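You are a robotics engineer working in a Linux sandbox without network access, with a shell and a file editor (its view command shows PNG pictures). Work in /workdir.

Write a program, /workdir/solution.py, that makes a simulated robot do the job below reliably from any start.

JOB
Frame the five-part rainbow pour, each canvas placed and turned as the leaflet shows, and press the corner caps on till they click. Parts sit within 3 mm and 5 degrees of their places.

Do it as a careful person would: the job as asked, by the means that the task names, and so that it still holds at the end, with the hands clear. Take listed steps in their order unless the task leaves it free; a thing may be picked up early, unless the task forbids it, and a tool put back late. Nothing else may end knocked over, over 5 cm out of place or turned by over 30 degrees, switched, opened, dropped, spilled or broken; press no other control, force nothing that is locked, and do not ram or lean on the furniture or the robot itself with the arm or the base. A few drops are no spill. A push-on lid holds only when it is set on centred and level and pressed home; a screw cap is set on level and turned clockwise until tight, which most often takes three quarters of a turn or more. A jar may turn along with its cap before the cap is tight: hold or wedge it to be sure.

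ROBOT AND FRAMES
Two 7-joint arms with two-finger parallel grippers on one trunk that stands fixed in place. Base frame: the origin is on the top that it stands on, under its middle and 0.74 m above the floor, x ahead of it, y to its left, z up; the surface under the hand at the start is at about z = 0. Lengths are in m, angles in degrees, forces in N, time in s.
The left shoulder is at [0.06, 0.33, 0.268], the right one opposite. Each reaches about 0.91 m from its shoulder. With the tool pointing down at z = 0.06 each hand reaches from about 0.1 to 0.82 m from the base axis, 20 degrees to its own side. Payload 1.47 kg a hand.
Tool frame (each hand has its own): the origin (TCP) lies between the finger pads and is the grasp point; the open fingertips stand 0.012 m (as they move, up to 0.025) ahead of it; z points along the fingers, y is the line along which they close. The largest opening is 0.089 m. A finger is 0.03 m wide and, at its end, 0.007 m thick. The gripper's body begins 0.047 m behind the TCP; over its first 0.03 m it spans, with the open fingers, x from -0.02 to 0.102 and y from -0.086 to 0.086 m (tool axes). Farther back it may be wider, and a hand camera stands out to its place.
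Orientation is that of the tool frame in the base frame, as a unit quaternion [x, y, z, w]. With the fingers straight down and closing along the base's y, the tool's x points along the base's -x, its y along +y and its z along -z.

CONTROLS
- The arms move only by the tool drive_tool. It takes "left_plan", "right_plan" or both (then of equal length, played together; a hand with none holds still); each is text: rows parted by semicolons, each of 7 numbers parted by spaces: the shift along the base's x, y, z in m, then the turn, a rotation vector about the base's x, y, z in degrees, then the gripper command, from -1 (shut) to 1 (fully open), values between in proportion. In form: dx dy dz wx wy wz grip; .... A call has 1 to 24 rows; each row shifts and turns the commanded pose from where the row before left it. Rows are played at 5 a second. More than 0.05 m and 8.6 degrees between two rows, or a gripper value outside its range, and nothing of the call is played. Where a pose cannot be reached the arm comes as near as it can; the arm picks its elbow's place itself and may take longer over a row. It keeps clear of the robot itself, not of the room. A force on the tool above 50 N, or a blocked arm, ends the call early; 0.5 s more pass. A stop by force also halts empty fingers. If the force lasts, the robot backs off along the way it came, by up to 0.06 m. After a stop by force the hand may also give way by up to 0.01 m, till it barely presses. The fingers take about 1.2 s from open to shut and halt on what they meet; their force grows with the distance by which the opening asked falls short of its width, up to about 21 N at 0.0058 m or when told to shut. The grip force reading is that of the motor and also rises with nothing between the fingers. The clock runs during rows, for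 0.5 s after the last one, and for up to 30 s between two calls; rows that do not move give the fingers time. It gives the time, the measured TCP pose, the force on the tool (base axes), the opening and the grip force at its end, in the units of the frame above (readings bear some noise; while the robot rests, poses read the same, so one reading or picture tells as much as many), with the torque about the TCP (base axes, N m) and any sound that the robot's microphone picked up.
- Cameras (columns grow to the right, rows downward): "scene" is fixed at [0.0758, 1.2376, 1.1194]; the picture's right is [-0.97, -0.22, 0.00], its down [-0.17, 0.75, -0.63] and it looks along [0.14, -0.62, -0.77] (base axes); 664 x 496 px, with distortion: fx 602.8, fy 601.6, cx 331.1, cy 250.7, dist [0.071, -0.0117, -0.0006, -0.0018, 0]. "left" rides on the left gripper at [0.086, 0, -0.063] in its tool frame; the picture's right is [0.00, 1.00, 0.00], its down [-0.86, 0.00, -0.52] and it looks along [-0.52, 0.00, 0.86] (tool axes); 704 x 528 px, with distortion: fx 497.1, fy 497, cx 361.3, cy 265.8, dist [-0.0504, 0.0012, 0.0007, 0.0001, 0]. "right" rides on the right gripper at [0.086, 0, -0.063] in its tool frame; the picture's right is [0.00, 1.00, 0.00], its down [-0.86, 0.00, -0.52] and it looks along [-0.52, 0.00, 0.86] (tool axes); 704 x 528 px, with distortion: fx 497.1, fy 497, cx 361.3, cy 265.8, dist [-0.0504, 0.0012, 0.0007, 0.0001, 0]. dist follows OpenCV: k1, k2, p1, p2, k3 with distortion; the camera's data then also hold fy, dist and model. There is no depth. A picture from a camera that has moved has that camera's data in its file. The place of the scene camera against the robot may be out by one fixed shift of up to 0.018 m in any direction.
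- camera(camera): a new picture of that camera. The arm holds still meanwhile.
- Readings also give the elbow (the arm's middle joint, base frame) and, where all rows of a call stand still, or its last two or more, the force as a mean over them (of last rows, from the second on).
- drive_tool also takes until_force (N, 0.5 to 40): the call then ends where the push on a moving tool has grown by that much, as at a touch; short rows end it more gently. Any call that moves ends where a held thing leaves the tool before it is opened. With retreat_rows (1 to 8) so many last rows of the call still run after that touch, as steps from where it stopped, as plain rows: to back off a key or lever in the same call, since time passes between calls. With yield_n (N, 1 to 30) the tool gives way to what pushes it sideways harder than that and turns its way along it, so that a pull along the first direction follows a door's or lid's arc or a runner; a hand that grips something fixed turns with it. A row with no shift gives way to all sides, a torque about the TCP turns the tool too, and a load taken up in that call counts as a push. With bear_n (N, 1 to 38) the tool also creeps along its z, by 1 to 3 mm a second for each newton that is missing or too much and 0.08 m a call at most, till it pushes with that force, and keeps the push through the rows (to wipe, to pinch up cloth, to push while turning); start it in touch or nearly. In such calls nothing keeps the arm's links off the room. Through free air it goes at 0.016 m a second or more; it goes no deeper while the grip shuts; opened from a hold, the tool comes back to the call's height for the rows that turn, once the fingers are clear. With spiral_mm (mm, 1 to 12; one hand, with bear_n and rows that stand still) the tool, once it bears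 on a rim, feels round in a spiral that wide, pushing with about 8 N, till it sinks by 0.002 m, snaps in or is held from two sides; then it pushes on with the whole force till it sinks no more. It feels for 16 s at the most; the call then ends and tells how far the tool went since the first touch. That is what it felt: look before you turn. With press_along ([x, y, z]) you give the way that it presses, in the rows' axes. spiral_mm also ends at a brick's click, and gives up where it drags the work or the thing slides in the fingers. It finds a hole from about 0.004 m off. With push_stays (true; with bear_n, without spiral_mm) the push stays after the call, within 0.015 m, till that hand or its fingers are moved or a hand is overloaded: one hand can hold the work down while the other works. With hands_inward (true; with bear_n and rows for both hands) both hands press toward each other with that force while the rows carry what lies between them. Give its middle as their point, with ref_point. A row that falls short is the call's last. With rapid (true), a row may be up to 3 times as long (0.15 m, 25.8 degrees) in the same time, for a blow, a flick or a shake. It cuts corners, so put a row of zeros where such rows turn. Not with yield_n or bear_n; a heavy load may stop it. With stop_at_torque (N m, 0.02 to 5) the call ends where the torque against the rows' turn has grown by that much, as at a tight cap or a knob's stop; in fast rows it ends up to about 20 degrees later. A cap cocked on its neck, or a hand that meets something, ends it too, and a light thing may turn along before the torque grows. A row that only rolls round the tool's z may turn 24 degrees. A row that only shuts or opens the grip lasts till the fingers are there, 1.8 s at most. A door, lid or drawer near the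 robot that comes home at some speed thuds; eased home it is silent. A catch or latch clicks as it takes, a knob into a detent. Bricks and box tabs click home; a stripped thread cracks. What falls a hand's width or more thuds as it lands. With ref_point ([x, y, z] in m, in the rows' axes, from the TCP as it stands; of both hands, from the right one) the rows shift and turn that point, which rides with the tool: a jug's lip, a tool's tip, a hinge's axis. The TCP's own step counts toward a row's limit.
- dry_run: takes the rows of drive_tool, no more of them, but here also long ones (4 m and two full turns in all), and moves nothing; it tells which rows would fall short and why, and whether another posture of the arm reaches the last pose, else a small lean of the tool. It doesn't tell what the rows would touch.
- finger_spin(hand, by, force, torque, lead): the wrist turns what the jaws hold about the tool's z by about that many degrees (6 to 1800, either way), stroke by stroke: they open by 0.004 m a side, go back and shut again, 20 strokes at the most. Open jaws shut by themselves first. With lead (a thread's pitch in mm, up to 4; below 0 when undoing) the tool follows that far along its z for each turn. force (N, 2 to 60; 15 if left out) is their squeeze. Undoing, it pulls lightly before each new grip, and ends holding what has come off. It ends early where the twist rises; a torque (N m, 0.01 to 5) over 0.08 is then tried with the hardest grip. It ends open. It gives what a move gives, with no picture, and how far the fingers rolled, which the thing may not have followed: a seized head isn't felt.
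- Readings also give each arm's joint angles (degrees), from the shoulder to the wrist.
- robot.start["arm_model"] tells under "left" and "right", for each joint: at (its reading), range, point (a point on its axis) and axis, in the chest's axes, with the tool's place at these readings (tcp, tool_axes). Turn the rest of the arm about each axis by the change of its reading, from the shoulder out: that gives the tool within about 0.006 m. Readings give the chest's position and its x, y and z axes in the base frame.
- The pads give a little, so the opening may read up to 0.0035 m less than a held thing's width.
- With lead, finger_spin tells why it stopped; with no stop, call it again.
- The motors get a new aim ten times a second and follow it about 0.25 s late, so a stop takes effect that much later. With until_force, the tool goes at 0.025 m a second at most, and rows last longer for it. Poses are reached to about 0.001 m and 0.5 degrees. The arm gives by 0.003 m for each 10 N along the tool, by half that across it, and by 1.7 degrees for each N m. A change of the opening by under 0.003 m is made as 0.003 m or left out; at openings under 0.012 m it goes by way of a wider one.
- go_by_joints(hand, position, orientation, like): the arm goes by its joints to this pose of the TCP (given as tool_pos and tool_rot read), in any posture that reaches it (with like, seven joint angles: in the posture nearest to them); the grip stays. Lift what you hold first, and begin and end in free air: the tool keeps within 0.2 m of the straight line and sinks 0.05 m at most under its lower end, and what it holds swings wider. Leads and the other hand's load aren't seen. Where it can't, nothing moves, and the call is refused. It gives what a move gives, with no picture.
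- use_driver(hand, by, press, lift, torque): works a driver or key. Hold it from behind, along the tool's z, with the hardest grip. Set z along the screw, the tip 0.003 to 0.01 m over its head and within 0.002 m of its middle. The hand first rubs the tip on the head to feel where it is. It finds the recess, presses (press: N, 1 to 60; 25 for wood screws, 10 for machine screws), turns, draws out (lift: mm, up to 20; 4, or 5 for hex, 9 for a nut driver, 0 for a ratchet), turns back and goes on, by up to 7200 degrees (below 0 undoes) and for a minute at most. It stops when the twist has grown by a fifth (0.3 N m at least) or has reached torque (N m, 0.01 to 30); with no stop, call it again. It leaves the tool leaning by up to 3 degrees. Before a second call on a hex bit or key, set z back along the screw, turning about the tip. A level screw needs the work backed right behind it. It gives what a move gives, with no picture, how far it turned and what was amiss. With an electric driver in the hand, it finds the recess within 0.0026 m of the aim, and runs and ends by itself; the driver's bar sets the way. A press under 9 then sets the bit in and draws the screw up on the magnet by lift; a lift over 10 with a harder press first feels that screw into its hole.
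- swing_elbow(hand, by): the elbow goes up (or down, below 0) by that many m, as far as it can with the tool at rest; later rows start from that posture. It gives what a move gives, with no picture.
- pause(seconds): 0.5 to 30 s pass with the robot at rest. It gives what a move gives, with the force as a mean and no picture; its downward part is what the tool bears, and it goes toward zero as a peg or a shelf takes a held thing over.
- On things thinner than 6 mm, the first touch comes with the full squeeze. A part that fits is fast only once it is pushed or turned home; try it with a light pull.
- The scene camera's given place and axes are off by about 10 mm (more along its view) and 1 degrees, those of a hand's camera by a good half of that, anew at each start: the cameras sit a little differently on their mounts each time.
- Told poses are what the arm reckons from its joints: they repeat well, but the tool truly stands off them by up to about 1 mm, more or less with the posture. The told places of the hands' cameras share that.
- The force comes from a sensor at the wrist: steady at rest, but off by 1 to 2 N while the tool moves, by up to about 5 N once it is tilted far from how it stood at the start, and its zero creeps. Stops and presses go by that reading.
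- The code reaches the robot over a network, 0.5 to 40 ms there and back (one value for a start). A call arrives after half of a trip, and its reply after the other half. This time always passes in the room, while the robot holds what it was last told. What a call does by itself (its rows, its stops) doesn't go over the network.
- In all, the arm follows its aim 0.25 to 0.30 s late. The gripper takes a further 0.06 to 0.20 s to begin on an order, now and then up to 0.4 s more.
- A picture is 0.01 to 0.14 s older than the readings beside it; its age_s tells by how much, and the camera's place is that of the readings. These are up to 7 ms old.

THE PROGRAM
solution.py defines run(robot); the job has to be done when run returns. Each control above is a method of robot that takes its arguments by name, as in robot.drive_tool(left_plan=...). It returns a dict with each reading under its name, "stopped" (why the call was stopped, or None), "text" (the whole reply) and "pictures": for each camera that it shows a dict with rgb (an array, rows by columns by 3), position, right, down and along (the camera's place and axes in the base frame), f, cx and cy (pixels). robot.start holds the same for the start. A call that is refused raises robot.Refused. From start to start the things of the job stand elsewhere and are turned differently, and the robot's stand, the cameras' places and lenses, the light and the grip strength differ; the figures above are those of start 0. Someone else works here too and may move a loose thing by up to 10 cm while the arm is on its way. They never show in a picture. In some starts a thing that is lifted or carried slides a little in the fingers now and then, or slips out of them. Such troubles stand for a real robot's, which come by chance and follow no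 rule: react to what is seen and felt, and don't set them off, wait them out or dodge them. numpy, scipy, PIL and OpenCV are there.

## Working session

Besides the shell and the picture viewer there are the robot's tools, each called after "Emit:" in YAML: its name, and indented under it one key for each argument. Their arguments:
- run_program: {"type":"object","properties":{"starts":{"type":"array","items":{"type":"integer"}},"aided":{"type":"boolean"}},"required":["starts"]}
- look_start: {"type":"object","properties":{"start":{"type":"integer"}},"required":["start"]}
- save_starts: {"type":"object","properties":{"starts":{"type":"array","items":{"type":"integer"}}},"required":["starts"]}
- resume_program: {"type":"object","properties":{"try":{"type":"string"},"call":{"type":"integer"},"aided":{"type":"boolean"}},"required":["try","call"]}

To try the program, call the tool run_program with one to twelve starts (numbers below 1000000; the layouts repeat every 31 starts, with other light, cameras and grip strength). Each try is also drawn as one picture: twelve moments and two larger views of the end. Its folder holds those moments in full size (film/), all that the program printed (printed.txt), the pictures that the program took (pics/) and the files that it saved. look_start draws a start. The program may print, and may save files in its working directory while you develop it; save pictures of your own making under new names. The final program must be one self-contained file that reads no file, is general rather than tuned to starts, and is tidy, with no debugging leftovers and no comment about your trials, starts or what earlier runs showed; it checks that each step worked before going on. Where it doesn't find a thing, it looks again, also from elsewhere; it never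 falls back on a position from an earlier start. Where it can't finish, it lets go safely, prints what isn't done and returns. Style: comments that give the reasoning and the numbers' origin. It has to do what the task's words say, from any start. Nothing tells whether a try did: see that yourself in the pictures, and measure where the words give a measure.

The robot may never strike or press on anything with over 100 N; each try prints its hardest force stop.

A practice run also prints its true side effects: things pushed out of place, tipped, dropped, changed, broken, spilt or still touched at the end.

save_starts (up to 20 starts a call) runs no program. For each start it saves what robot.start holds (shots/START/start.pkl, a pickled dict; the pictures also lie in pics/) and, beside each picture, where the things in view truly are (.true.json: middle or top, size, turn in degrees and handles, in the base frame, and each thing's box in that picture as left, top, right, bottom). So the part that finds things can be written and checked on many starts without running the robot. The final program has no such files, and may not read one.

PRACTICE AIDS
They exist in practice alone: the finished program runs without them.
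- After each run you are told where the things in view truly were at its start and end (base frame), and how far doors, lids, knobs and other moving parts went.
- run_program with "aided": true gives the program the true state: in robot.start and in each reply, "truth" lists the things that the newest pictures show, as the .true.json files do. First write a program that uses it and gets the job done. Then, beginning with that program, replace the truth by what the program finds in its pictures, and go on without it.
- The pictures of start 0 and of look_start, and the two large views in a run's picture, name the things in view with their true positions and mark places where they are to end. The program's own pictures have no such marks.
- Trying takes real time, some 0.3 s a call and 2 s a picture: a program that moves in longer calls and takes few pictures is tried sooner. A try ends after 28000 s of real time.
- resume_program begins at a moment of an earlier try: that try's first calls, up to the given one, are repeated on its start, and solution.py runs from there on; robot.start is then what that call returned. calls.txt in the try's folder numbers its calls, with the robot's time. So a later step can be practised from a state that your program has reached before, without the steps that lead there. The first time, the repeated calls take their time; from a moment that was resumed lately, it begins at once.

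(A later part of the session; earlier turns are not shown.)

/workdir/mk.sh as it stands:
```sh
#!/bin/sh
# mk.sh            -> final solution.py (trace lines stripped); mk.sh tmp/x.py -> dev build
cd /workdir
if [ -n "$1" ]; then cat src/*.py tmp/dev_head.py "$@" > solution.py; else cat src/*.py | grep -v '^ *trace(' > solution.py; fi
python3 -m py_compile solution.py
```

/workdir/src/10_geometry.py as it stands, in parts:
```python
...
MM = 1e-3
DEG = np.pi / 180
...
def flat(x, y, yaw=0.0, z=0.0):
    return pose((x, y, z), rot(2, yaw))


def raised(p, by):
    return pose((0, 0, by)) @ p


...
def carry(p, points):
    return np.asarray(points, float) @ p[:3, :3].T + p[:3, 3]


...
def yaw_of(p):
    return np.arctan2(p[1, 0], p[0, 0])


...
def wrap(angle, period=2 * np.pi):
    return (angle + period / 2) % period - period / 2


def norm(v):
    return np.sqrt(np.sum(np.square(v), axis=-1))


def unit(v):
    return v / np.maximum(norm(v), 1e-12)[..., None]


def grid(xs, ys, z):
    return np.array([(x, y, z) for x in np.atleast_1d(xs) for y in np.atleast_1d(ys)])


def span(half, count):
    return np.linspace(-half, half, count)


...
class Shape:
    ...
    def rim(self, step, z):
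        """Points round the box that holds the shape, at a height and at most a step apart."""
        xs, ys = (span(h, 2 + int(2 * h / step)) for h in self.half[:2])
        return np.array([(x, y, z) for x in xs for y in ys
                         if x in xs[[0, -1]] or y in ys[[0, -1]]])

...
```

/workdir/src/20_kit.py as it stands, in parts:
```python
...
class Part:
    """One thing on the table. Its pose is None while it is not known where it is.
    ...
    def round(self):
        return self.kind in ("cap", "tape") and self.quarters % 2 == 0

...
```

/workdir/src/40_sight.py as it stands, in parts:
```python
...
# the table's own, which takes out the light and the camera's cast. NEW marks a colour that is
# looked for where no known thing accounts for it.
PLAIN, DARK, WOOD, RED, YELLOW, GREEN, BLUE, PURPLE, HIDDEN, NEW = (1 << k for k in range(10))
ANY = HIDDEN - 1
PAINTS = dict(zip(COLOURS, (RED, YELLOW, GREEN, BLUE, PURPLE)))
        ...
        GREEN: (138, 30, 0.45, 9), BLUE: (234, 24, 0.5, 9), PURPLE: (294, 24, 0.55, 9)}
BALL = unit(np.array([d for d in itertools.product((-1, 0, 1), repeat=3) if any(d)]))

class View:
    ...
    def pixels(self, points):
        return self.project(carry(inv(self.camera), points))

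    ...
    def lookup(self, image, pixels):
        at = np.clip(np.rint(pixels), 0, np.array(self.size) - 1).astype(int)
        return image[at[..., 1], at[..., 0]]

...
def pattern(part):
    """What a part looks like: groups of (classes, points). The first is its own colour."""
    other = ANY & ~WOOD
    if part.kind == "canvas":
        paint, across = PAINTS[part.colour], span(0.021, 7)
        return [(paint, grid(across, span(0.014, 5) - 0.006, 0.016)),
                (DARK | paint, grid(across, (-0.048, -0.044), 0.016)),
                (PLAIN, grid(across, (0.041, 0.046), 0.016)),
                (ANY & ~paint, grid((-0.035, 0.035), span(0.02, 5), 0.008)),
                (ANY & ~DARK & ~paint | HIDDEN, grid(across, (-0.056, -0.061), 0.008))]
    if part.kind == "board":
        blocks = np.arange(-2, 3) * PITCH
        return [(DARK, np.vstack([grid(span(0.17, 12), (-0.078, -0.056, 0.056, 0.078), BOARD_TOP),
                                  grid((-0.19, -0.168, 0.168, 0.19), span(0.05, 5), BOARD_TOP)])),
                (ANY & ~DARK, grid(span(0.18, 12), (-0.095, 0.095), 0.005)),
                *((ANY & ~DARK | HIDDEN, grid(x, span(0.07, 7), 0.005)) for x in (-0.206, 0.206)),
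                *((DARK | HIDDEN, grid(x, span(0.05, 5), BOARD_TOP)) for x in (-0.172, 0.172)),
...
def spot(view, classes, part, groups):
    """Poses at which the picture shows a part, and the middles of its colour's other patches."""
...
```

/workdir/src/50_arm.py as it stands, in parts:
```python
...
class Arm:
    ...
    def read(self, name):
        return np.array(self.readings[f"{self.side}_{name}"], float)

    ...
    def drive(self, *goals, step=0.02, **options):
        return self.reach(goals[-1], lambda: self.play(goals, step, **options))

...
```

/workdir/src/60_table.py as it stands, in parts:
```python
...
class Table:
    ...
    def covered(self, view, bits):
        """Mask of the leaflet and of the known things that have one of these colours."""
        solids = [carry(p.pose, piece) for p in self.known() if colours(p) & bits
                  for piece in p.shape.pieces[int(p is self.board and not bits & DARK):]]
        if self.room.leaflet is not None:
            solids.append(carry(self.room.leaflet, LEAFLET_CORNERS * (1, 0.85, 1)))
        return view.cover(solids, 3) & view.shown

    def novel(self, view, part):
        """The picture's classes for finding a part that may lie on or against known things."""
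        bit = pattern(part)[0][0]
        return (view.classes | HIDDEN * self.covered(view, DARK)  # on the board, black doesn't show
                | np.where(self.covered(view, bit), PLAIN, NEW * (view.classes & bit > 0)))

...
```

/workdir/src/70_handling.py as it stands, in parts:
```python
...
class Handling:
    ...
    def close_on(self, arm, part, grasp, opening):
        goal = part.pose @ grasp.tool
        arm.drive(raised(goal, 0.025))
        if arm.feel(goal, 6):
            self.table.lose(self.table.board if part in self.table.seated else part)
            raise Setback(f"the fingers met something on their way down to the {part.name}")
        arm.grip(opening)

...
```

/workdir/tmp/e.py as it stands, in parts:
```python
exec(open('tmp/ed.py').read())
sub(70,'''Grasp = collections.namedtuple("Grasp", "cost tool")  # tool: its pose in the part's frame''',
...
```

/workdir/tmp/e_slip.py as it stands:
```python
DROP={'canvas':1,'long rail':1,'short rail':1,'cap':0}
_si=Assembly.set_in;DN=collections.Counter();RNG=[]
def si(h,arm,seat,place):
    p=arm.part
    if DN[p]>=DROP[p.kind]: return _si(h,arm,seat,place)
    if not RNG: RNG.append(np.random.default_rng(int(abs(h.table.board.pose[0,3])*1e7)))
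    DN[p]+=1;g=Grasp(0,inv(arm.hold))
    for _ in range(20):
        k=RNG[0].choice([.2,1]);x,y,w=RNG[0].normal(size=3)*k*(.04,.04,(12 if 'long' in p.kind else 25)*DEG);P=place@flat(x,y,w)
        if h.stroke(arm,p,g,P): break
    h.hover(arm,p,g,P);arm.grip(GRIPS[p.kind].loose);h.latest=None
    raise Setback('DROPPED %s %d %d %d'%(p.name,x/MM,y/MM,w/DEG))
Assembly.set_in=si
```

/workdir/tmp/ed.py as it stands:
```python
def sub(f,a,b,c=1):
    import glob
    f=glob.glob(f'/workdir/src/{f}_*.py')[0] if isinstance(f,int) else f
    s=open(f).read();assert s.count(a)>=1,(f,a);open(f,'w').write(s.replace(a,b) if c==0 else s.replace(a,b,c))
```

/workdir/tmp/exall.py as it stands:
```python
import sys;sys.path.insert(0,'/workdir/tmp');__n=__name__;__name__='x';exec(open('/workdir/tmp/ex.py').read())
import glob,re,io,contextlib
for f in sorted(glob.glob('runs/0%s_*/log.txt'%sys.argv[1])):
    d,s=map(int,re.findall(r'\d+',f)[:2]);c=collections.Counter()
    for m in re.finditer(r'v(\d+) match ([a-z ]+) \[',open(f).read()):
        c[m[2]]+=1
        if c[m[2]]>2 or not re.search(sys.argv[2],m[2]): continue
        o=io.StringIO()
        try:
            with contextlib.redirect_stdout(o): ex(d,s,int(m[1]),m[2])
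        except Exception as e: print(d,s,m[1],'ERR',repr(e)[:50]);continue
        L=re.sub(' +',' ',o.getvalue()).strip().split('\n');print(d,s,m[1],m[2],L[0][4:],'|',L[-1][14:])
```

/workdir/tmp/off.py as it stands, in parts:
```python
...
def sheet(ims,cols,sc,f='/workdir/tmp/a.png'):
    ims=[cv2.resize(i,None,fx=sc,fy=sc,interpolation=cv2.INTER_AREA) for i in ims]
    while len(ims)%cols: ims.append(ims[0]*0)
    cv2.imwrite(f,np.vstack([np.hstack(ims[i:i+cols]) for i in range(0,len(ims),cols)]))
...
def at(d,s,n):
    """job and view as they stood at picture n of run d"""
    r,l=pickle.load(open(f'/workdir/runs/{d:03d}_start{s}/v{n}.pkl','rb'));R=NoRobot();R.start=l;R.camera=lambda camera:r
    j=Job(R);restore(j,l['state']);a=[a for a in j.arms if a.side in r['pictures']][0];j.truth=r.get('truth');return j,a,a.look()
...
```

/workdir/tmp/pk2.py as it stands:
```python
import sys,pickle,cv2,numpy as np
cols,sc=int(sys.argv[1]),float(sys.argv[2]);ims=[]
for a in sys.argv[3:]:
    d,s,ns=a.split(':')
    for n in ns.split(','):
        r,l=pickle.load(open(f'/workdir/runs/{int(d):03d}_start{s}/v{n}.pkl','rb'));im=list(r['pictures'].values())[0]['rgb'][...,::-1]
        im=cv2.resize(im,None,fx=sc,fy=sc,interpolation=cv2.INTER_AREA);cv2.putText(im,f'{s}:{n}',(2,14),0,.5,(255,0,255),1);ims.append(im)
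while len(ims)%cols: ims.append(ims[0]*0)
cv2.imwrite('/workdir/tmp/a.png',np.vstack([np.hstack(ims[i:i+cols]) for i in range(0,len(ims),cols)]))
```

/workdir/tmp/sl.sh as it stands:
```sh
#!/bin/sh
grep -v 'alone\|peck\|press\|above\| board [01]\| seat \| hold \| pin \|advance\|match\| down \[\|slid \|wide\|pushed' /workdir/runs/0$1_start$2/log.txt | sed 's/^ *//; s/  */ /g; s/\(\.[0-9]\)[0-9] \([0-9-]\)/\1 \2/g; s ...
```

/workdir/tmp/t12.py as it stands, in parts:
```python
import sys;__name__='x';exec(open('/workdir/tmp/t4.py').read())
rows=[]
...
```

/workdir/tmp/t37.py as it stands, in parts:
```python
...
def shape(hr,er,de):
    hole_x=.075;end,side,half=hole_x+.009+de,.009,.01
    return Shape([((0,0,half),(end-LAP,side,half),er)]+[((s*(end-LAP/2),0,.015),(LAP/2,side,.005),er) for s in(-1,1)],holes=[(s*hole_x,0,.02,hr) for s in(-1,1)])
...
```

View /workdir/tmp/a.png

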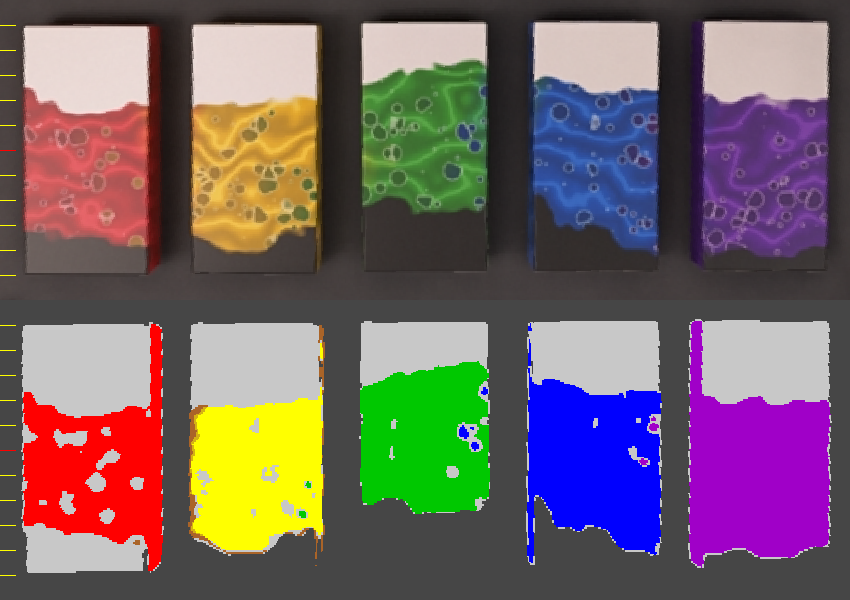

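```bash
cd /workdir && python3 - <<'E'
exec(open('tmp/ed.py').read())
sub(40,'''# looked for where no known thing accounts for it.
PLAIN, DARK, WOOD, RED, YELLOW, GREEN, BLUE, PURPLE, HIDDEN, NEW = (1 << k for k in range(10))
''','''# looked for where no known thing accounts for it, OLD the pixels where one does.
PLAIN, DARK, WOOD, RED, YELLOW, GREEN, BLUE, PURPLE, OLD, HIDDEN, NEW = (1 << k for k in range(11))
''')
sub(40,'''BALL = unit(''','''# Where each canvas's colour meets its black and its white end: y in mm at its left, middle, right.
WAVES = {"red": ((-30, -33, -33), (20, 13, 17)), "yellow": ((-34, -39, -30), (16, 18, 20)),
         "green": ((-20, -24, -20), (26, 32, 35)), "blue": ((-21, -31, -40), (28, 22, 23)),
         "purple": ((-40, -42, -39), (21, 19, 19))}
BALL = unit(''')
sub(40,'''        return [(paint, grid(across, span(0.014, 5) - 0.006, 0.016)),
                (DARK | paint, grid(across, (-0.048, -0.044), 0.016)),
                (PLAIN, grid(across, (0.041, 0.046), 0.016)),
''','''        low, high = (MM * np.interp(across, across[::3], wave) for wave in WAVES[part.colour])

        def band(start, end, rows):
            return np.array([(x, y, 0.016) for ys in np.linspace(start, end, rows)
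                             for x, y in zip(across, ys)])

        return [(paint, band(low + 5 * MM, high - 5 * MM, 5)),
                (DARK | paint, grid(across, (-0.048, -0.044), 0.016)),
                (PLAIN, band(high + 6 * MM, 0.046, 3)),
''')
sub(60,"np.where(self.covered(view, bit), PLAIN, NEW","np.where(self.covered(view, bit), OLD, NEW")
E
cat tmp/ex.py | cut -c1-250; timeout 550 python3 tmp/exall.py 60 canvas 2>&1 | cut -c1-150
```

```text
# ex.py run start lastview name : examine offline with the three views up to lastview
import sys;sys.path.insert(0,'/workdir/tmp');exec(open('/workdir/tmp/off.py').read())
def ex(d,s,n,name):
    vs=[at(d,s,k)[2] for k in (n-2,n-1,n)];j,a,v=at(d,s,n);T=j.table;T.look_round=lambda *a:vs
    part=[p for p in T.parts if p.name==name and p.pose is None][0]
    tr=[t for t in j.truth if tname(t)==name];aim=v.ground(np.array([[352.,200]]),0)[0];t=min(tr,key=lambda t:norm(aim-t['centre']));print('TRUE',t['centre'],t['yaw'],t['tilt'])
    T.examine(part,np.array(t['centre']));return j,part,vs
if __name__=='__main__':
  for n in sys.argv[3].split(','):
    j,part,vs=ex(int(sys.argv[1]),int(sys.argv[2]),int(n),sys.argv[4])
    if part.pose is not None: t=time.time();m=j.hands.best_move(part,[part.pose]);print('grasp',m[0],m[2] and m[2].cost,'%.1fs'%(time.time()-t))
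60 65 20 blue canvas  [0.249, 0.123, 0.026] -106.0 11 | 0.98 0 [248.69 121.55 18.39] -106.58 11.00
60 65 29 purple canvas  [0.612, 0.392, 0.008] 50.0 0 | 0.94 0 [611.68 391.87 0.52] 49.42 0.51
60 65 34 purple canvas  [0.202, 0.075, 0.025] -105.0 9 | 0.97 0 [201.96 73.95 17.04] -104.98 8.65
60 65 187 green canvas  [0.256, 0.176, 0.026] -109.0 10 | 0.98 0 [257.27 176.52 18.28] -108.88 11.03
60 65 191 green canvas  [0.259, 0.184, 0.023] -106.0 5 | 0.96 0 [259.31 183.74 15.58] -107.13 6.31
60 65 202 yellow canvas  [0.298, 0.254, 0.026] -102.0 11 | 0.97 0 [296.58 252.37 19.11] -102.63 10.58
60 65 207 yellow canvas  [0.298, 0.254, 0.026] -102.0 11 | 0.98 0 [297.18 251.93 18.39] -102.61 10.86
60 65 357 red canvas  [0.311, 0.3, 0.033] -106.0 12 |  canvas 0.11 0.16 [-7.07 5.91 -0.02]
60 68 22 purple canvas  [0.245, 0.093, 0.025] -94.0 8 | 0.91 0 [245.26 92.14 17.77] -94.05 8.44
60 68 42 purple canvas  [0.245, 0.093, 0.025] -94.0 8 | 0.92 0 [245.63 92.32 17.67] -94.02 7.99
60 68 100 blue canvas  [0.299, 0.123, 0.033] -81.0 12 | 0.90 0 [298.56 121.5 25.06] -80.71 12.14
60 68 109 green canvas  [0.331, 0.216, 0.029] -55.0 10 | 0.78 0 [330.77 215.2 18.84] -55.64 8.87
60 68 130 green canvas  [0.331, 0.216, 0.029] -55.0 10 | 0.96 0 [330.18 214.74 21.27] -55.32 10.47
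60 68 242 red canvas  [0.282, 0.33, 0.027] -118.0 0 | 0.97 0 [281.61 329.96 19.47] -117.80 0.40
60 68 251 yellow canvas  [0.256, 0.4, 0.028] -111.0 25 | 0.98 0 [255.52 396.61 20.98] -111.42 25.29
60 81 27 purple canvas  [0.287, -0.032, 0.026] -89.0 9 | 0.66 0 [287.12 -31.05 18.98] -88.92 9.37
60 81 36 blue canvas  [0.391, 0.273, 0.029] 39.0 16 | 0.92 0 [389.72 275.89 21.73] 38.65 16.06
60 81 55 blue canvas  [0.391, 0.273, 0.029] 39.0 16 |  rail 0.63 0.71 [-1.91 -0.58 -0.12]
60 81 64 green canvas  [0.315, 0.094, 0.025] -88.0 11 | 0.88 0 [314.95 97.01 17.32] -88.23 11.16
60 81 68 green canvas  [0.316, 0.111, 0.023] -90.0 5 | 0.76 0 [315.11 111.57 16.91] -89.54 5.66
60 81 79 red canvas  [0.477, -0.223, 0.008] 176.0 0 | 0.95 0 [ 477.08 -223.08 0.06] 176.33 0.20
60 81 84 red canvas  [0.322, 0.265, 0.025] -84.0 10 | 0.95 0 [321.17 264.54 17.61] -84.45 9.80
60 81 95 yellow canvas  [0.349, 0.236, 0.035] -59.0 0 | 0.88 0 [349.45 236.2 27.31] -59.05 0.24
60 88 26 purple canvas  [0.286, 0.156, 0.027] -97.0 0 | 0.98 0 [285.54 155.6 19.68] -97.91 0.60
60 88 35 blue canvas  [0.272, 0.177, 0.025] -83.0 11 | 0.91 0 [271.88 178.33 18.15] -83.08 11.13
60 88 39 blue canvas  [0.274, 0.19, 0.023] -90.0 5 | 0.94 0 [272.91 189.77 15.85] -90.25 5.13
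60 88 50 green canvas  [0.218, 0.256, 0.024] -100.0 8 | 0.94 0 [219.44 256.66 16.88] -99.75 8.44
60 88 59 yellow canvas  [0.302, 0.318, 0.025] -86.0 9 | 0.91 0 [300.86 318.34 18.4 ] -85.55 8.46
60 88 70 red canvas  [0.291, 0.42, 0.024] -101.0 12 | 0.87 0 [290.94 418.11 16.37] -100.68 11.37
```

```bash
cd /workdir; cat > tmp/t13.py <<'E'
import sys;__name__='x';exec(open('/workdir/tmp/t4.py').read())
def old(part):
    paint, across = PAINTS[part.colour], span(0.021, 7);g=pattern(part)
    return [(paint, grid(across, span(0.014, 5) - 0.006, 0.016)),g[1],(PLAIN, grid(across, (0.041, 0.046), 0.016))]+g[3:]
C=collections.Counter()
for r,s in [(59,s) for s in range(77,88)]+[(54,s) for s in (64,66,67,69,70,71)]:
    for v in range(15):
        j,a,view=at(r,s,v)
        for t in j.truth:
            if 'canvas' in t['name']:
                P=flat(*t['centre'][:2],t['yaw']*DEG);p=Part('canvas',t['name'].split()[0])
                if not view.lookup(view.shown,view.pixels(carry(P,p.shape.rim(.01,.016)))).all(): continue
                for n,g in (('old',old(p)),('new',pattern(p))):
                    f=[q for q in spot(view,view.classes,p,g)[0] if norm((q-P)[:2,3])<.05]
                    C[n,'miss' if not f else 'ok' if abs(wrap(yaw_of(f[0])-yaw_of(P)))<.25 else 'WRONG '+p.colour]+=1
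print(sorted(C.items()))
E
timeout 500 python3 tmp/t13.py; grep -n 'advance' runs/060_start68/log.txt | grep 'v264 \|v266 \|v288 '; grep 'as much as\|had grown\|push' runs/060_start68/moves.txt | cut -c1-110 | head; python3 tmp/pk2.py 3 0.55 60:68:263,265,289
```

```text
[(('new', 'miss'), 1), (('new', 'ok'), 105), (('old', 'WRONG green'), 2), (('old', 'WRONG purple'), 2), (('old', 'WRONG red'), 2), (('old', 'miss'), 1), (('old', 'ok'), 99)]
142:   v264 advance call 835 t 1294.00
145:   v266 advance call 842 t 1303.90
166:   v288 advance call 908 t 1397.90
```

View /workdir/tmp/a.png

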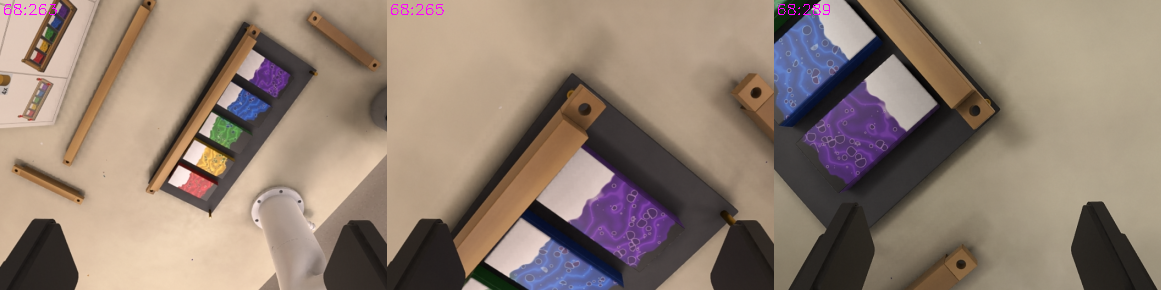

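```bash
cd /workdir && python3 - <<'E'
exec(open('tmp/ed.py').read())
sub(70,'''        arm.drive(raised(goal, 0.025))
''','''        arm.drive(part.pose @ raised(grasp.tool, 0.025))  # a fallen part may lie aslant
''')
E
tmp/sl.sh 60 81 48 | sed 's/v[0-9]* == [a-z ]* \(left\|right\) [0-9. ]*|//g'; tmp/sl.sh 60 88 48 | sed 's/v[0-9]* == [a-z ]* \(left\|right\) [0-9. ]*|//g' | cut -c450-
```

```text
DROPPED purple 3 -21 0|v27 ex 0.6 0 [287.1 -31.0 18.97] -88.9 9.35|left arm: stopped (left hand): the held thing le|v36 ex 0.1 0 [397.6 269.9 26.24] -63.6 5.01|v55 ex 0.9 0 [390.3 275.9 21.83] 38.7 15.87|DROPPED green 8 4 9|v64 ex 0.8 0 [314.9 97.0 17.33] -88.2 11.17|v64 == drag green right [-1.0 34.9 0. ] 0.00|v68 ex 0.7 0 [315.1 111.6 16.86] -89.5 5.65|v68 == relay green right right [ 0.4 -0.4 ] 0.00|right arm: stopped in row 4 (right hand): the he|v79 ex 0.9 0 [ 477.0 -223.0 0.06] 176.3 0.19|DROPPED red -11 18 11|v84 ex 0.9 0 [321.1 264.5 17.6 ] -84.4 9.79|v84 == relay red left left [0.4 0.4 ] 0.00|DROPPED yellow -45 27 29|v95 ex 0.8 0 [349.4 236.2 27.44] -59.0 0.28|DROPPED long rail -73 -23 -9|v130 ex 0.9 3 [425.8 35.7 19.33] -98.6 1.04|v130 == turn long rail 3 left [ 0.3 -0.3 ]|v137 ex 0.9 0 [ 336.3 -289.0 -0.6 ] 135.2 2.17|DROPPED long rail -1 10 -4|v143 ex 1.0 3 [403.0 109.9 7.73] 78.9 9.52|v143 == turn long rail 3 left [ 0.4 -0.27]|v150 ex 0.7 0 [ 409.5 -264.7 0.6 ] 135.0 5.86|DROPPED short rail -40 41 -36|v168 ex 0.8 0 [ 350.2 -125.6 0.36] 153.4 0.39|DROPPED short rail -4 4 8|v177 ex 0.9 0 [299.7 319.3 9.64] 35.6 8.74|The frame is finished.|

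9 318.3 18.38] -85.5 8.39|v59 relay? 11.0 11.2 1.06|v59 == relay yellow left left [0.3 0.57] 11.00|DROPPED red -27 6 -10|v70 ex 0.8 0 [290.9 418.1 16.37] -100.6 11.37|v70 == relay red left left [0.3 0.57] 0.00|DROPPED long rail 2 7 -1|v85 ex 0.8 0 [337.2 259.8 24.7 ] -91.9 4.23|v90 relay? 5.3 0.9 3.53|DROPPED long rail -3 0 0|v96 ex 0.9 0 [196.8 237.6 25.85] -89.7 4.41|v96 relay? 4.8 3.5 3.53|DROPPED short rail 7 -10 -1|v109 ex 0.6 0 [266.5 87.7 8.53] -1.7 4.97|v109 relay? 18.6 18.5 0.02|v109 == relay short rail right left [ 0.2 -0.03]|the short rail is no longer where it was|v114 ex 0.9 0 [265.3 78.9 30.22] -1.7 25.98|the fingers met something on their way down to t|v119 ex 0.6 3 [266.9 73.1 29.97] -177.5 19.89|v119 == turn short rail 3 right [ 0.3 -0.03]|the short rail is no longer where it was|v124 ex 1.0 0 [267.0 72.2 27.33] -177.5 27.71|v128 relay? 3.2 2.9 0.33|DROPPED short rail -26 17 3|v133 ex 0.3 2 [276.8 420.8 23.91] 174.9 3.31|v138 ex 0.9 0 [297.2 419.2 29.26] 174.2 2.22|v160 relay? 3.0 1.0 1.26|The frame is finished.|
```

```bash
cd /workdir && tmp/sl.sh 59 83 60 | cut -c1-1100; grep -B14 'does not go down' runs/059_start83/log.txt | grep -v 'alone\|board' | sed 's/  */ /g' | cut -c1-110; grep 'press' runs/059_start82/log.txt | awk '{l[$1]=$0} END{for(k in l)print l[k]}'
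```

```text
v20 == purple left 0.0 0.00|v24 == blue left 0.0 0.00|left arm: it fell short of its aim|v27 == relay blue right right [ 0.4 -0.33] 0.00|right arm: stopped (right hand): the held thing left the too|v32 ex 0.9 0 [ 450.8 -106.3 9.77] 135.4 10.84|v32 == blue right 0.0 0.00|v36 == yellow left 0.1 0.00|v40 == green right 0.2 0.00|v44 == red left 0.7 0.00|v51 == long rail left 0.0 0.00|v56 == long rail left 0.2 0.00|v64 == short rail left 0.4 0.00|the short rail does not go down into its place|v69 == short rail left 0.1 0.00|the short rail does not go down into its place|v73 == short rail left 0.0 0.00|v77 == short rail left 0.7 0.40|v84 == cap left 0.0 0.00|v89 == cap left 0.0 0.00|v94 == cap left 0.3 0.00|v99 == cap left 1.5 0.90|The frame is finished.|

 v68 peck 3 10.88 [ -0.29 1.18 -10.57] [-1.1 -0.9 3. ] 0.23
 v68 peck 4 10.88 [ -0.2 0.54 -10.47] [0. 1.1 3.9] -0.23
 v68 peck 5 10.52 [ -0.2 0.04 -10.27] [-1.69 4.2 -0.5 ] 0.12
 v68 peck 5 12.52 [ -0.23 0.08 -10.47] [ 1.2 -0.4 5.1] 0.14
 v68 peck 6 11.72 [ -0.24 -0.02 -10.47] [-0.3 1.9 2.7] 0.04
 v68 peck 7 11.84 [ -0.23 0.02 -10.57] [-1. -0.5 4.2] -0.10
 v68 peck 8 11.36 [ 0.17 0.42 -10.57] [-2.8 -0.29 2.8 ] 0.19
 v68 peck 9 11.44 [ 0.21 1.26 -10.57] [-2.8 -1.59 3.7 ] 0.27
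 v68 peck 10 11.16 [ 0.21 0.92 -10.57] [-3.2 0.91 2.9 ] 0.20
 v68 peck 11 11.20 [ 0.14 0.42 -10.57] [-3.8 1.91 3.1 ] 0.16
 v68 peck 11 13.20 [ 0.1 0.42 -10.67] [-0.7 0.2 6.6] 0.15
 v68 peck 12 12.40 [ 0.1 0.14 -10.67] [-4.59 3.31 4. ] 0.08
 v68 peck 13 12.00 [ 0.17 0.08 -10.67] [-4.29 2.31 2.7 ] 0.11
 v68 down [-0.03 -0.55 7.83]
Setback: the short rail does not go down into its place
--
 v72 peck 10 12.60 [ 0.4 0.41 -10.68] [-2.7 -0.48 6.6 ] -0.03
 v72 peck 11 11.80 [ 0.4 0.27 -10.68] [-2.28 2.51 4. ] -0.06
 v72 peck 12 11.40 [ 0.29 -0.53 -10.68] [-2.98 3.22 4.4 ] -0.05
 v72 peck 13 10.84 [ 0.29 -0.63 -10.68] [-0.78 3.4 1. ] -0.06
 v72 peck 13 12.84 [ 0.24 -0.53 -10.69] [-4.51 -1.77 7.8 ] -0.02
 v72 peck 14 12.04 [ 0.24 -0.49 -10.69] [-3.31 -1.68 5. ] -0.03
 v72 peck 15 11.24 [ -0.2 0.51 -10.88] [ 2.09 -2.11 2. ] 0.06
 v72 peck 15 13.24 [ -0.2 0.51 -10.88] [0.3 0.5 4.8] 0.04
 v72 peck 16 12.52 [ -0.2 0.56 -10.88] [-0.25 -7.7 5.8 ] 0.02
 v72 peck 17 11.72 [ -0.14 0.56 -10.88] [ 2.18 -2.71 2. ] 0.02
 v72 peck 17 13.72 [ -0.14 0.51 -10.88] [-1.8 0.51 8.6 ] 0.04
 v72 peck 18 12.92 [ -0.1 0.01 -10.88] [-0.8 0.4 6.4] 0.12
 v72 peck 19 12.12 [ -0.05 -0.63 -10.98] [2.12 3.69 1.8 ] -0.00
 v72 down [-0.24 -0.51 7.62]
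Setback: the short rail does not go down into its place
   v102 press 0.00 [ 0.62 -0.91 -0.93] [-4.   5.1 19.8]
   v133 press 0.00 [ 0.77  0.04 -1.28] [-2.   0.3 19.8]
   v107 press 0.00 [ 1.56  1.33 -1.31] [-7.2 -2.8 26.5]
   v128 press 0.00 [ 0.51 -0.89 -0.19] [-2.5  7.1 20.7]
```

```bash
cd /workdir && for v in v68 v72 v76; do grep " $v " runs/059_start83/log.txt | grep -v 'alone\|board' | sed 's/  */ /g' | cut -c1-80 | head -12; done; cat > tmp/t12.py <<'E'
import sys;__name__='x';exec(open('/workdir/tmp/t4.py').read())
ims=[]
for v in (68,69,72,73):
    j,a,view=at(59,83,v);ims.append(view.rgb[...,::-1])
sheet(ims,4,.55)
E
python3 tmp/t12.py; grep -B3 -A1 'fell short' runs/059_start83/log.txt | cut -c1-100; grep 'v12[78] ' runs/059_start82/log.txt | grep 'press\|seat'| sed 's/  */ /g'
```

```text
 v68 hold 0.90 [-0.52 -0. -0.57 0. 0.2 -0.01]
 v68 above [0.37 0.09] -0.13
 v68 peck 0 2.20 [-0.01 0.05 -1.47] [0.4 0.2 1.5] -0.11
 v68 peck 1 2.80 [-0.03 0.79 -2.67] [-0.6 -0.9 0.4] -0.02
 v68 peck 1 4.80 [-0.13 0.85 -3.57] [ 1.2 -0.9 3.1] 0.00
 v68 peck 2 4.76 [-0.19 1.03 -3.87] [ 0.69 -2.7 3. ] 0.07
 v68 peck 3 4.76 [-0.19 1.05 -3.87] [ 1.3 -0.9 2.8] 0.04
 v68 peck 4 4.84 [-0.17 0.05 -4.77] [-0.8 1. 1.2] -0.04
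 v68 peck 4 6.84 [-0.51 -0.15 -6.77] [0. 1.2 1.6] -0.11
 v68 peck 5 7.40 [-0.57 -0.18 -7.27] [-0.49 2.4 1.6 ] -0.11
 v68 peck 5 9.40 [-0.27 -0.28 -8.57] [-0.49 2.3 1.7 ] -0.15
 v68 peck 0 11.40 [ -0.1 0.54 -10.17] [1.3 0.1 3.7] -0.02
 v72 hold 0.76 [-0. 0. -0.07 -0. -0. -0. ]
 v72 slid 1.00 [-0.38 0. -2.86 0. -2.77 -0. ]
 v72 above [-0.09 0.03] -0.13
 v72 peck 0 2.20 [-0.23 -0.07 -2.08] [-0.1 0. -0.1] -0.03
 v72 peck 0 4.20 [ 0.2 0.03 -4.18] [ 0. 0.2 -0.1] -0.02
 v72 peck 0 6.20 [-0.16 -0.23 -6.39] [0.1 0.2 0. ] 0.00
 v72 peck 0 8.20 [-0.23 -0.19 -8.68] [-0.1 0. 0. ] -0.02
 v72 peck 0 10.20 [ 0.41 -0.03 -9.38] [-1. 0.01 2.8 ] -0.13
 v72 peck 1 10.28 [ 0.47 0.31 -9.48] [-0.32 -2.4 3. ] -0.15
 v72 peck 2 10.28 [ 0.62 0.65 -9.38] [ 0.46 -6.6 2.8 ] -0.13
 v72 peck 2 12.28 [ 0.47 0.51 -10.58] [-2.3 -0.49 6.1 ] -0.18
 v72 peck 3 11.48 [ 0.47 0.51 -10.58] [-1.3 -0.29 4.1 ] -0.17
 v76 hold 0.97 [ 0. 0. -0.08 -0. -0.01 -0. ]
 v76 above [-0.21 -0.22] 0.05
 v76 peck 0 2.20 [-0.11 -0.22 -2.8 ] [ 0.2 -0. -0.1] 0.03
 v76 peck 0 4.20 [-0.27 -0.22 -3.7 ] [ 0. 0. -0.1] 0.01
 v76 peck 0 6.20 [-0.27 -0.02 -5.7 ] [-0.1 -0.1 0. ] -0.01
 v76 peck 0 8.20 [ 0.06 -0.39 -8.3 ] [-0. -0.2 0. ] -0.00
 v76 peck 0 10.20 [ -0.04 -0.43 -10.7 ] [ 0.1 -0.1 -0.1] 0.01
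 v76 peck 0 12.20 [ -0.17 -0.5 -11.6 ] [ 0.2 -0.2 0. ] 0.03
 v76 down [-0.41 -0.22 0.6 ]
   v27 board 0.96 [-0.2  -0.75  0.09  0.15]
   v27 alone 0.93 [-0.17  0.01 -0.02  0.01] [320.44 165.13   0.2 ] -90.15
   v27 down [-0.51  0.67  9.29]
Setback: left arm: it fell short of its aim
   v27 advance call 94 t 128.20
 v127 seat cap 0.70 [-0.38 -0.36 -0.07 0. 0. 0. ]
 v128 press 0.00 [ 0.51 -0.89 -0.09] [-1. 1.3 6.3]
 v128 press 0.00 [ 0.51 -0.89 -0.19] [-3.4 3.4 13.3]
 v128 press 0.00 [ 0.51 -0.89 -0.19] [-2.5 7.1 20.7]
```

View /workdir/tmp/a.png

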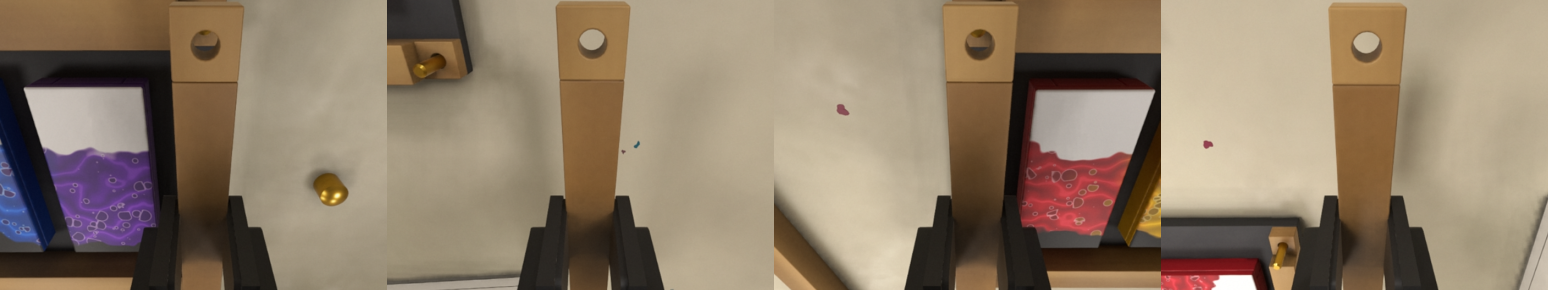

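```bash
cd /workdir && grep -B4 -A3 snap runs/059_start82/moves.txt | cut -c1-100 | sed -n 10,27p; python3 - <<'E'
import glob,re,numpy as np
o=[]
for f in sorted(glob.glob('runs/0[456]*/log.txt')):
    d={}
    for m in re.finditer(r'(v\d+) press ([\d.]+) \[([^\]]*)\] \[([^\]]*)\]',open(f).read()): d.setdefault(m[1],[]).append([float(m[2])]+[float(x) for x in (m[3]+' '+m[4]).split()])
    for v,r in d.items():
        r=np.array(r);k=np.argmax(r[:,6]>2.5);o.append((round(r[k,3]-r[-1,3],2),round(r[-1,3],2),round(r[k,6]),round(r[-1,6]),r[0,0],f[5:-8],v))
o.sort();print(len(o),np.percentile([x[0] for x in o],[2,5,10,25,50,90]));[print(*x) for x in o[:12]]
E
```

```text
496 698.4 drive l [0.3491, 0.4163, 0.0718] w 0.0 g 21.6 F [-1.4, -1.1, 5.4]  
497 699.5 drive l [0.3492, 0.4165, 0.0717] w 0.0 g 22.2 F [-4.7, -0.7, 13.0]  
498 700.7 drive l [0.3492, 0.4166, 0.0716] w 0.0 g 21.7 F [-4.5, -3.8, 17.0]  
499 701.8 drive l [0.3493, 0.4165, 0.0715] w 0.0 g 21.9 F [-6.4, -2.5, 21.8]  
500 702.9 drive l [0.3494, 0.4166, 0.0706] w 0.0 g 23.0 F [-7.4, -3.7, 26.7] snap 
501 704.5 drive l [0.3482, 0.4155, 0.1376] w 0.0 g 22.5 F [0.1, -1.0, 0.5]  
502 708.6 go_by l [0.3347, -0.1164, 0.093] w 0.0 g 22.5 F [-0.2, -1.1, 0.2]  
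503 710.0 drive l [0.3353, -0.1157, 0.0937] w 0.0259 g 0.1 F [-0.2, -1.0, 0.3]  
--
597 868.7 go_by l [0.1925, 0.0471, 0.1365] w 0.0259 g 0.1 F [-0.2, -0.6, 0.3]  
599 870.0 drive l [0.1925, 0.0472, 0.1364] w 0.0 g 22.7 F [-0.2, -0.8, 0.3]  
600 871.3 drive l [0.1914, 0.0476, 0.0809] w 0.0 g 23.2 F [-0.3, -0.7, 0.4]  
601 872.6 drive l [0.1918, 0.0471, 0.0757] w 0.0 g 22.8 F [-0.1, -0.7, 0.4]  
602 874.0 drive l [0.1925, 0.046, 0.0718] w 0.0 g 22.2 F [-1.1, 0.6, 6.7] snap 
603 875.1 drive l [0.1925, 0.046, 0.0717] w 0.0 g 21.6 F [-3.5, 2.7, 13.7]  
604 876.3 drive l [0.1925, 0.046, 0.0717] w 0.0 g 22.3 F [-2.6, 6.4, 21.1]  
605 877.6 drive l [0.1925, 0.0475, 0.137] w 0.0 g 22.6 F [-0.3, -0.8, 0.2]  
--
180 [0.8   0.9   0.9   1.075 1.2   1.4  ]
0.1 -0.19 6 21 0.0 059_start82 v128
0.8 -0.77 4 18 0.0 060_start81 v194
0.8 -0.59 7 19 0.3 045_start33 v83
0.8 -0.53 7 24 0.0 059_start85 v71
0.8 -0.45 9 23 0.0 042_start25 v15
0.8 0.03 7 14 0.0 059_start87 v93
0.9 -1.28 7 20 0.0 059_start82 v133
0.9 -1.02 7 20 0.0 054_start67 v91
0.9 -0.98 6 19 0.0 046_start54 v67
0.9 -0.93 6 26 0.3 045_start34 v102
0.9 -0.91 4 19 0.0 054_start76 v91
0.9 -0.81 4 17 0.0 046_start48 v77
```

```bash
cd /workdir && sed -i "s/'cap':0/'cap':1/" tmp/e_slip.py && ./mk.sh tmp/e_job.py tmp/e_slip.py
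```

```text
(no output)
```

Emit:
run_program:
  starts: [89,90,91,92,93]
  aided: true

```text
start 89: the program ran to its end; ended at 1788 s after 1193 calls; force stops 0; side effects: none; picture: runs/061_start89/film.png
truly, at the start (base frame, m): frame backboard middle [0.265, 0.238, 0.02], turned -90.0 degrees; red mini canvas middle [0.196, -0.105, 0.008], turned 97.0 degrees; yellow mini canvas middle [0.346, 0.688, 0.008], turned 116.0 degrees; blue mini canvas middle [0.485, 0.583, 0.008], turned -139.0 degrees; purple mini canvas middle [0.285, 0.503, 0.008], turned -97.0 degrees; long frame rail middle [0.385, 0.217, 0.01], turned -88.0 degrees; short frame rail middle [0.124, 0.502, 0.01], turned 29.0 degrees; long frame rail middle [0.438, 0.247, 0.01], turned -86.0 degrees; short frame rail middle [0.239, 0.008, 0.01], turned -5.0 degrees; corner cap middle [0.078, 0.174, 0.008], turned -170.0 degrees; corner cap middle [0.425, -0.058, 0.008], turned 66.0 degrees; corner cap middle [0.371, -0.246, 0.008], turned 123.0 degrees; corner cap middle [0.417, -0.131, 0.008], turned -105.0 degrees; frame leaflet middle [0.599, 0.244, 0.133], turned -96.0 degrees
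truly, at the end (base frame, m): frame backboard middle [0.264, 0.238, 0.02], turned -90.0 degrees; red mini canvas middle [0.263, 0.374, 0.019], turned -90.0 degrees; yellow mini canvas middle [0.264, 0.306, 0.019], turned -90.0 degrees; green mini canvas middle [0.264, 0.238, 0.019], turned -90.0 degrees; blue mini canvas middle [0.264, 0.17, 0.019], turned -90.0 degrees; purple mini canvas middle [0.264, 0.108, 0.024], turned -91.0 degrees; long frame rail middle [0.34, 0.239, 0.021], turned -90.0 degrees; short frame rail middle [0.263, 0.424, 0.021], turned 1.0 degrees; long frame rail middle [0.189, 0.237, 0.021], turned 90.0 degrees; short frame rail middle [0.265, 0.051, 0.021], turned -180.0 degrees; corner cap middle [0.209, 0.07, 0.019], turned 34.0 degrees; corner cap middle [0.338, 0.424, 0.039], turned -53.0 degrees; corner cap middle [0.34, 0.052, 0.039], turned -95.0 degrees; corner cap middle [0.248, 0.025, 0.008], turned -21.0 degrees
Setback: no arm gets at the purple canvas
Setback: no arm gets at the purple canvas
Not done: purple canvas (not set in), cap (not set in), cap (not inspected), cap (not set in), cap (not inspec cpu 271

start 90: the program ran to its end; ended at 2412 s after 1546 calls; force stops 0; side effects: none; picture: runs/061_start90/film.png
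truly, at the start (base frame, m): frame backboard middle [0.287, 0.21, 0.02], turned -105.0 degrees; red mini canvas middle [0.316, -0.16, 0.008], turned 161.0 degrees; yellow mini canvas middle [0.377, 0.563, 0.008], turned 177.0 degrees; green mini canvas middle [0.491, -0.168, 0.008], turned -61.0 degrees; blue mini canvas middle [0.2, 0.568, 0.008], turned 41.0 degrees; purple mini canvas middle [0.581, 0.485, 0.008], turned -19.0 degrees; long frame rail middle [0.464, 0.142, 0.01], turned -92.0 degrees; short frame rail middle [0.252, 0.448, 0.01], turned -2.0 degrees; long frame rail middle [0.516, 0.117, 0.01], turned -92.0 degrees; short frame rail middle [0.276, -0.049, 0.01], turned 11.0 degrees; corner cap middle [0.247, -0.19, 0.008], turned -89.0 degrees; corner cap middle [0.399, -0.088, 0.008], turned -41.0 degrees; frame leaflet middle [0.699, 0.197, 0.133], turned -88.0 degrees
truly, at the end (base frame, m): frame backboard middle [0.288, 0.211, 0.02], turned -105.0 degrees; red mini canvas middle [0.323, 0.343, 0.019], turned -105.0 degrees; yellow mini canvas middle [0.306, 0.276, 0.019], turned -105.0 degrees; green mini canvas middle [0.288, 0.211, 0.019], turned -105.0 degrees; blue mini canvas middle [0.271, 0.146, 0.019], turned -105.0 degrees; purple mini canvas middle [0.255, 0.079, 0.019], turned -105.0 degrees; long frame rail middle [0.362, 0.192, 0.021], turned -105.0 degrees; short frame rail middle [0.335, 0.391, 0.021], turned 165.0 degrees; long frame rail middle [0.215, 0.229, 0.021], turned -105.0 degrees; short frame rail middle [0.241, 0.031, 0.021], turned 165.0 degrees; corner cap middle [0.314, 0.012, 0.039], turned 93.0 degrees; corner cap middle [0.169, 0.05, 0.039], turned -15.0 degrees; corner cap middle [0.408, 0.372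, 0.039], turned -94.0 degrees; corner cap middle [0.263, 0.41, 0.039], turned 164.0 degrees
Setback: left arm: stopped in row 3 (left hand): the held thing left the tool; the commanded pose is now the m
Setback: the fingers did not close on the cap
The frame is finished. cpu 350

start 91: the program ran to its end; ended at 2968 s after 1759 calls; force stops 0; side effects: none; picture: runs/061_start91/film.png
truly, at the start (base frame, m): frame backboard middle [0.25, 0.01, 0.02], turned 116.0 degrees; red mini canvas middle [0.591, -0.394, 0.008], turned -50.0 degrees; yellow mini canvas middle [0.21, 0.318, 0.008], turned 13.0 degrees; green mini canvas middle [0.431, -0.431, 0.008], turned -113.0 degrees; blue mini canvas middle [0.304, 0.447, 0.008], turned 121.0 degrees; purple mini canvas middle [0.512, 0.386, 0.008], turned -157.0 degrees; long frame rail middle [0.552, 0.007, 0.01], turned 91.0 degrees; short frame rail middle [0.405, 0.269, 0.01], turned 6.0 degrees; long frame rail middle [0.484, 0.012, 0.01], turned -97.0 degrees; short frame rail middle [0.276, -0.33, 0.01], turned 11.0 degrees; corner cap middle [0.209, -0.398, 0.008], turned 73.0 degrees; corner cap middle [0.142, -0.232, 0.008], turned -170.0 degrees; corner cap middle [0.3, -0.261, 0.008], turned -16.0 degrees; corner cap middle [0.479, -0.247, 0.008], turned -162.0 degrees; frame leaflet middle [0.701, -0.07, 0.133], turned -86.0 degrees; masking tape middle [0.72, -0.56, 0.013], turned -70.0 degrees
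truly, at the end (base frame, m): frame backboard middle [0.249, 0.012, 0.02], turned 116.0 degrees; red mini canvas middle [0.19, 0.134, 0.019], turned -64.0 degrees; yellow mini canvas middle [0.219, 0.072, 0.019], turned -64.0 degrees; green mini canvas middle [0.248, 0.011, 0.019], turned -64.0 degrees; blue mini canvas middle [0.279, -0.05, 0.019], turned -64.0 degrees; purple mini canvas middle [0.308, -0.111, 0.019], turned -64.0 degrees; long frame rail middle [0.181, -0.021, 0.021], turned -64.0 degrees; short frame rail middle [0.329, -0.156, 0.021], turned -154.0 degrees; long frame rail middle [0.317, 0.044, 0.021], turned 116.0 degrees; short frame rail middle [0.168, 0.179, 0.021], turned 26.0 degrees; corner cap middle [0.101, 0.147, 0.039], turned -137.0 degrees; corner cap middle [0.236, 0.212, 0.039], turned -17.0 degrees; corner cap middle [0.262, -0.188, 0.039], turned 46.0 degrees; corner cap middle [0.397, -0.124, 0.039], turned 124.0 degrees
Setback: the fingers did not close on the cap
Setback: right arm: stopped in row 3 (right hand): the held thing left the tool; the commanded pose is now the
The frame is finished. cpu 417

start 92: the program ran to its end; ended at 2245 s after 1419 calls; force stops 20, the hardest at 188 N; side effects: none; picture: runs/061_start92/film.png
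truly, at the start (base frame, m): frame backboard middle [0.258, 0.291, 0.02], turned -93.0 degrees; red mini canvas middle [0.28, -0.037, 0.008], turned -109.0 degrees; yellow mini canvas middle [0.162, 0.608, 0.008], turned -62.0 degrees; green mini canvas middle [0.125, 0.002, 0.008], turned 149.0 degrees; blue mini canvas middle [0.294, 0.726, 0.008], turned -73.0 degrees; purple mini canvas middle [0.445, 0.595, 0.008], turned -97.0 degrees; long frame rail middle [0.385, 0.253, 0.01], turned -92.0 degrees; short frame rail middle [0.17, 0.524, 0.01], turned -1.0 degrees; long frame rail middle [0.446, 0.35, 0.01], turned 94.0 degrees; short frame rail middle [0.267, -0.301, 0.01], turned -171.0 degrees; corner cap middle [0.321, -0.145, 0.008], turned -127.0 degrees; corner cap middle [0.51, -0.137, 0.008], turned 15.0 degrees; corner cap middle [0.194, -0.143, 0.008], turned 168.0 degrees; frame leaflet middle [0.625, 0.342, 0.133], turned -92.0 degrees
truly, at the end (base frame, m): frame backboard middle [0.267, 0.271, 0.02], turned -93.0 degrees; red mini canvas middle [0.273, 0.406, 0.019], turned -93.0 degrees; yellow mini canvas middle [0.27, 0.34, 0.019], turned -93.0 degrees; green mini canvas middle [0.268, 0.271, 0.019], turned -93.0 degrees; blue mini canvas middle [0.265, 0.204, 0.019], turned -93.0 degrees; purple mini canvas middle [0.261, 0.135, 0.019], turned -93.0 degrees; long frame rail middle [0.192, 0.275, 0.021], turned 87.0 degrees; short frame rail middle [0.258, 0.086, 0.021], turned 177.0 degrees; long frame rail middle [0.342, 0.268, 0.021], turned 87.0 degrees; short frame rail middle [0.276, 0.456, 0.021], turned -3.0 degrees; corner cap middle [0.183, 0.089, 0.039], turned 149.0 degrees; corner cap middle [0.333, 0.082, 0.039],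 turned 163.0 degrees; corner cap middle [0.351, 0.453, 0.039], turned 126.0 degrees; corner cap middle [0.201, 0.461, 0.039], turned 87.0 degrees
Setback: right arm: stopped (right hand): the held thing left the tool; the commanded pose is now the measured
Setback: left arm: stopped (left hand): the held thing left the tool; the commanded pose is now the measured o
The frame is finished. cpu 323

start 93: the program ran to its end; ended at 1806 s after 1190 calls; force stops 0; side effects: none; picture: runs/061_start93/film.png
truly, at the start (base frame, m): frame backboard middle [0.314, 0.348, 0.02], turned -92.0 degrees; red mini canvas middle [0.384, -0.228, 0.008], turned -111.0 degrees; yellow mini canvas middle [0.277, 0.617, 0.008], turned -114.0 degrees; green mini canvas middle [0.53, -0.106, 0.008], turned 5.0 degrees; blue mini canvas middle [0.19, 0.76, 0.008], turned -28.0 degrees; purple mini canvas middle [0.477, 0.656, 0.008], turned 180.0 degrees; long frame rail middle [0.466, 0.331, 0.01], turned -91.0 degrees; short frame rail middle [0.137, 0.478, 0.01], turned 103.0 degrees; long frame rail middle [0.504, 0.395, 0.01], turned -90.0 degrees; short frame rail middle [0.207, 0.024, 0.01], turned -10.0 degrees; corner cap middle [0.316, -0.135, 0.008], turned -27.0 degrees; corner cap middle [0.372, 0.093, 0.008], turned -117.0 degrees; corner cap middle [0.262, 0.076, 0.008], turned -180.0 degrees; corner cap middle [0.452, 0.022, 0.008], turned -63.0 degrees; frame leaflet middle [0.675, 0.353, 0.133], turned -95.0 degrees
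truly, at the end (base frame, m): frame backboard middle [0.315, 0.348, 0.02], turned -92.0 degrees; red mini canvas middle [0.32, 0.484, 0.019], turned -92.0 degrees; yellow mini canvas middle [0.316, 0.416, 0.019], turned -92.0 degrees; green mini canvas middle [0.315, 0.348, 0.019], turned -92.0 degrees; blue mini canvas middle [0.313, 0.28, 0.019], turned -92.0 degrees; purple mini canvas middle [0.31, 0.212, 0.019], turned -92.0 degrees; long frame rail middle [0.39, 0.346, 0.021], turned 88.0 degrees; short frame rail middle [0.308, 0.162, 0.021], turned -2.0 degrees; long frame rail middle [0.239, 0.351, 0.021], turned 88.0 degrees; short frame rail middle [0.322, 0.534, 0.021], turned -2.0 degrees; corner cap middle [0.247, 0.537, 0.039], turned 19.0 degrees; corner cap middle [0.383, 0.159, 0.039], turned 166.0 degrees; corner cap middle [0.396, 0.531, 0.039], turned -26.0 degrees; corner cap middle [0.233, 0.165, 0.039], turned -99.0 degrees
Setback: the fingers did not close on the red canvas
Setback: the cap is no longer where it was
The frame is finished. cpu 229
```

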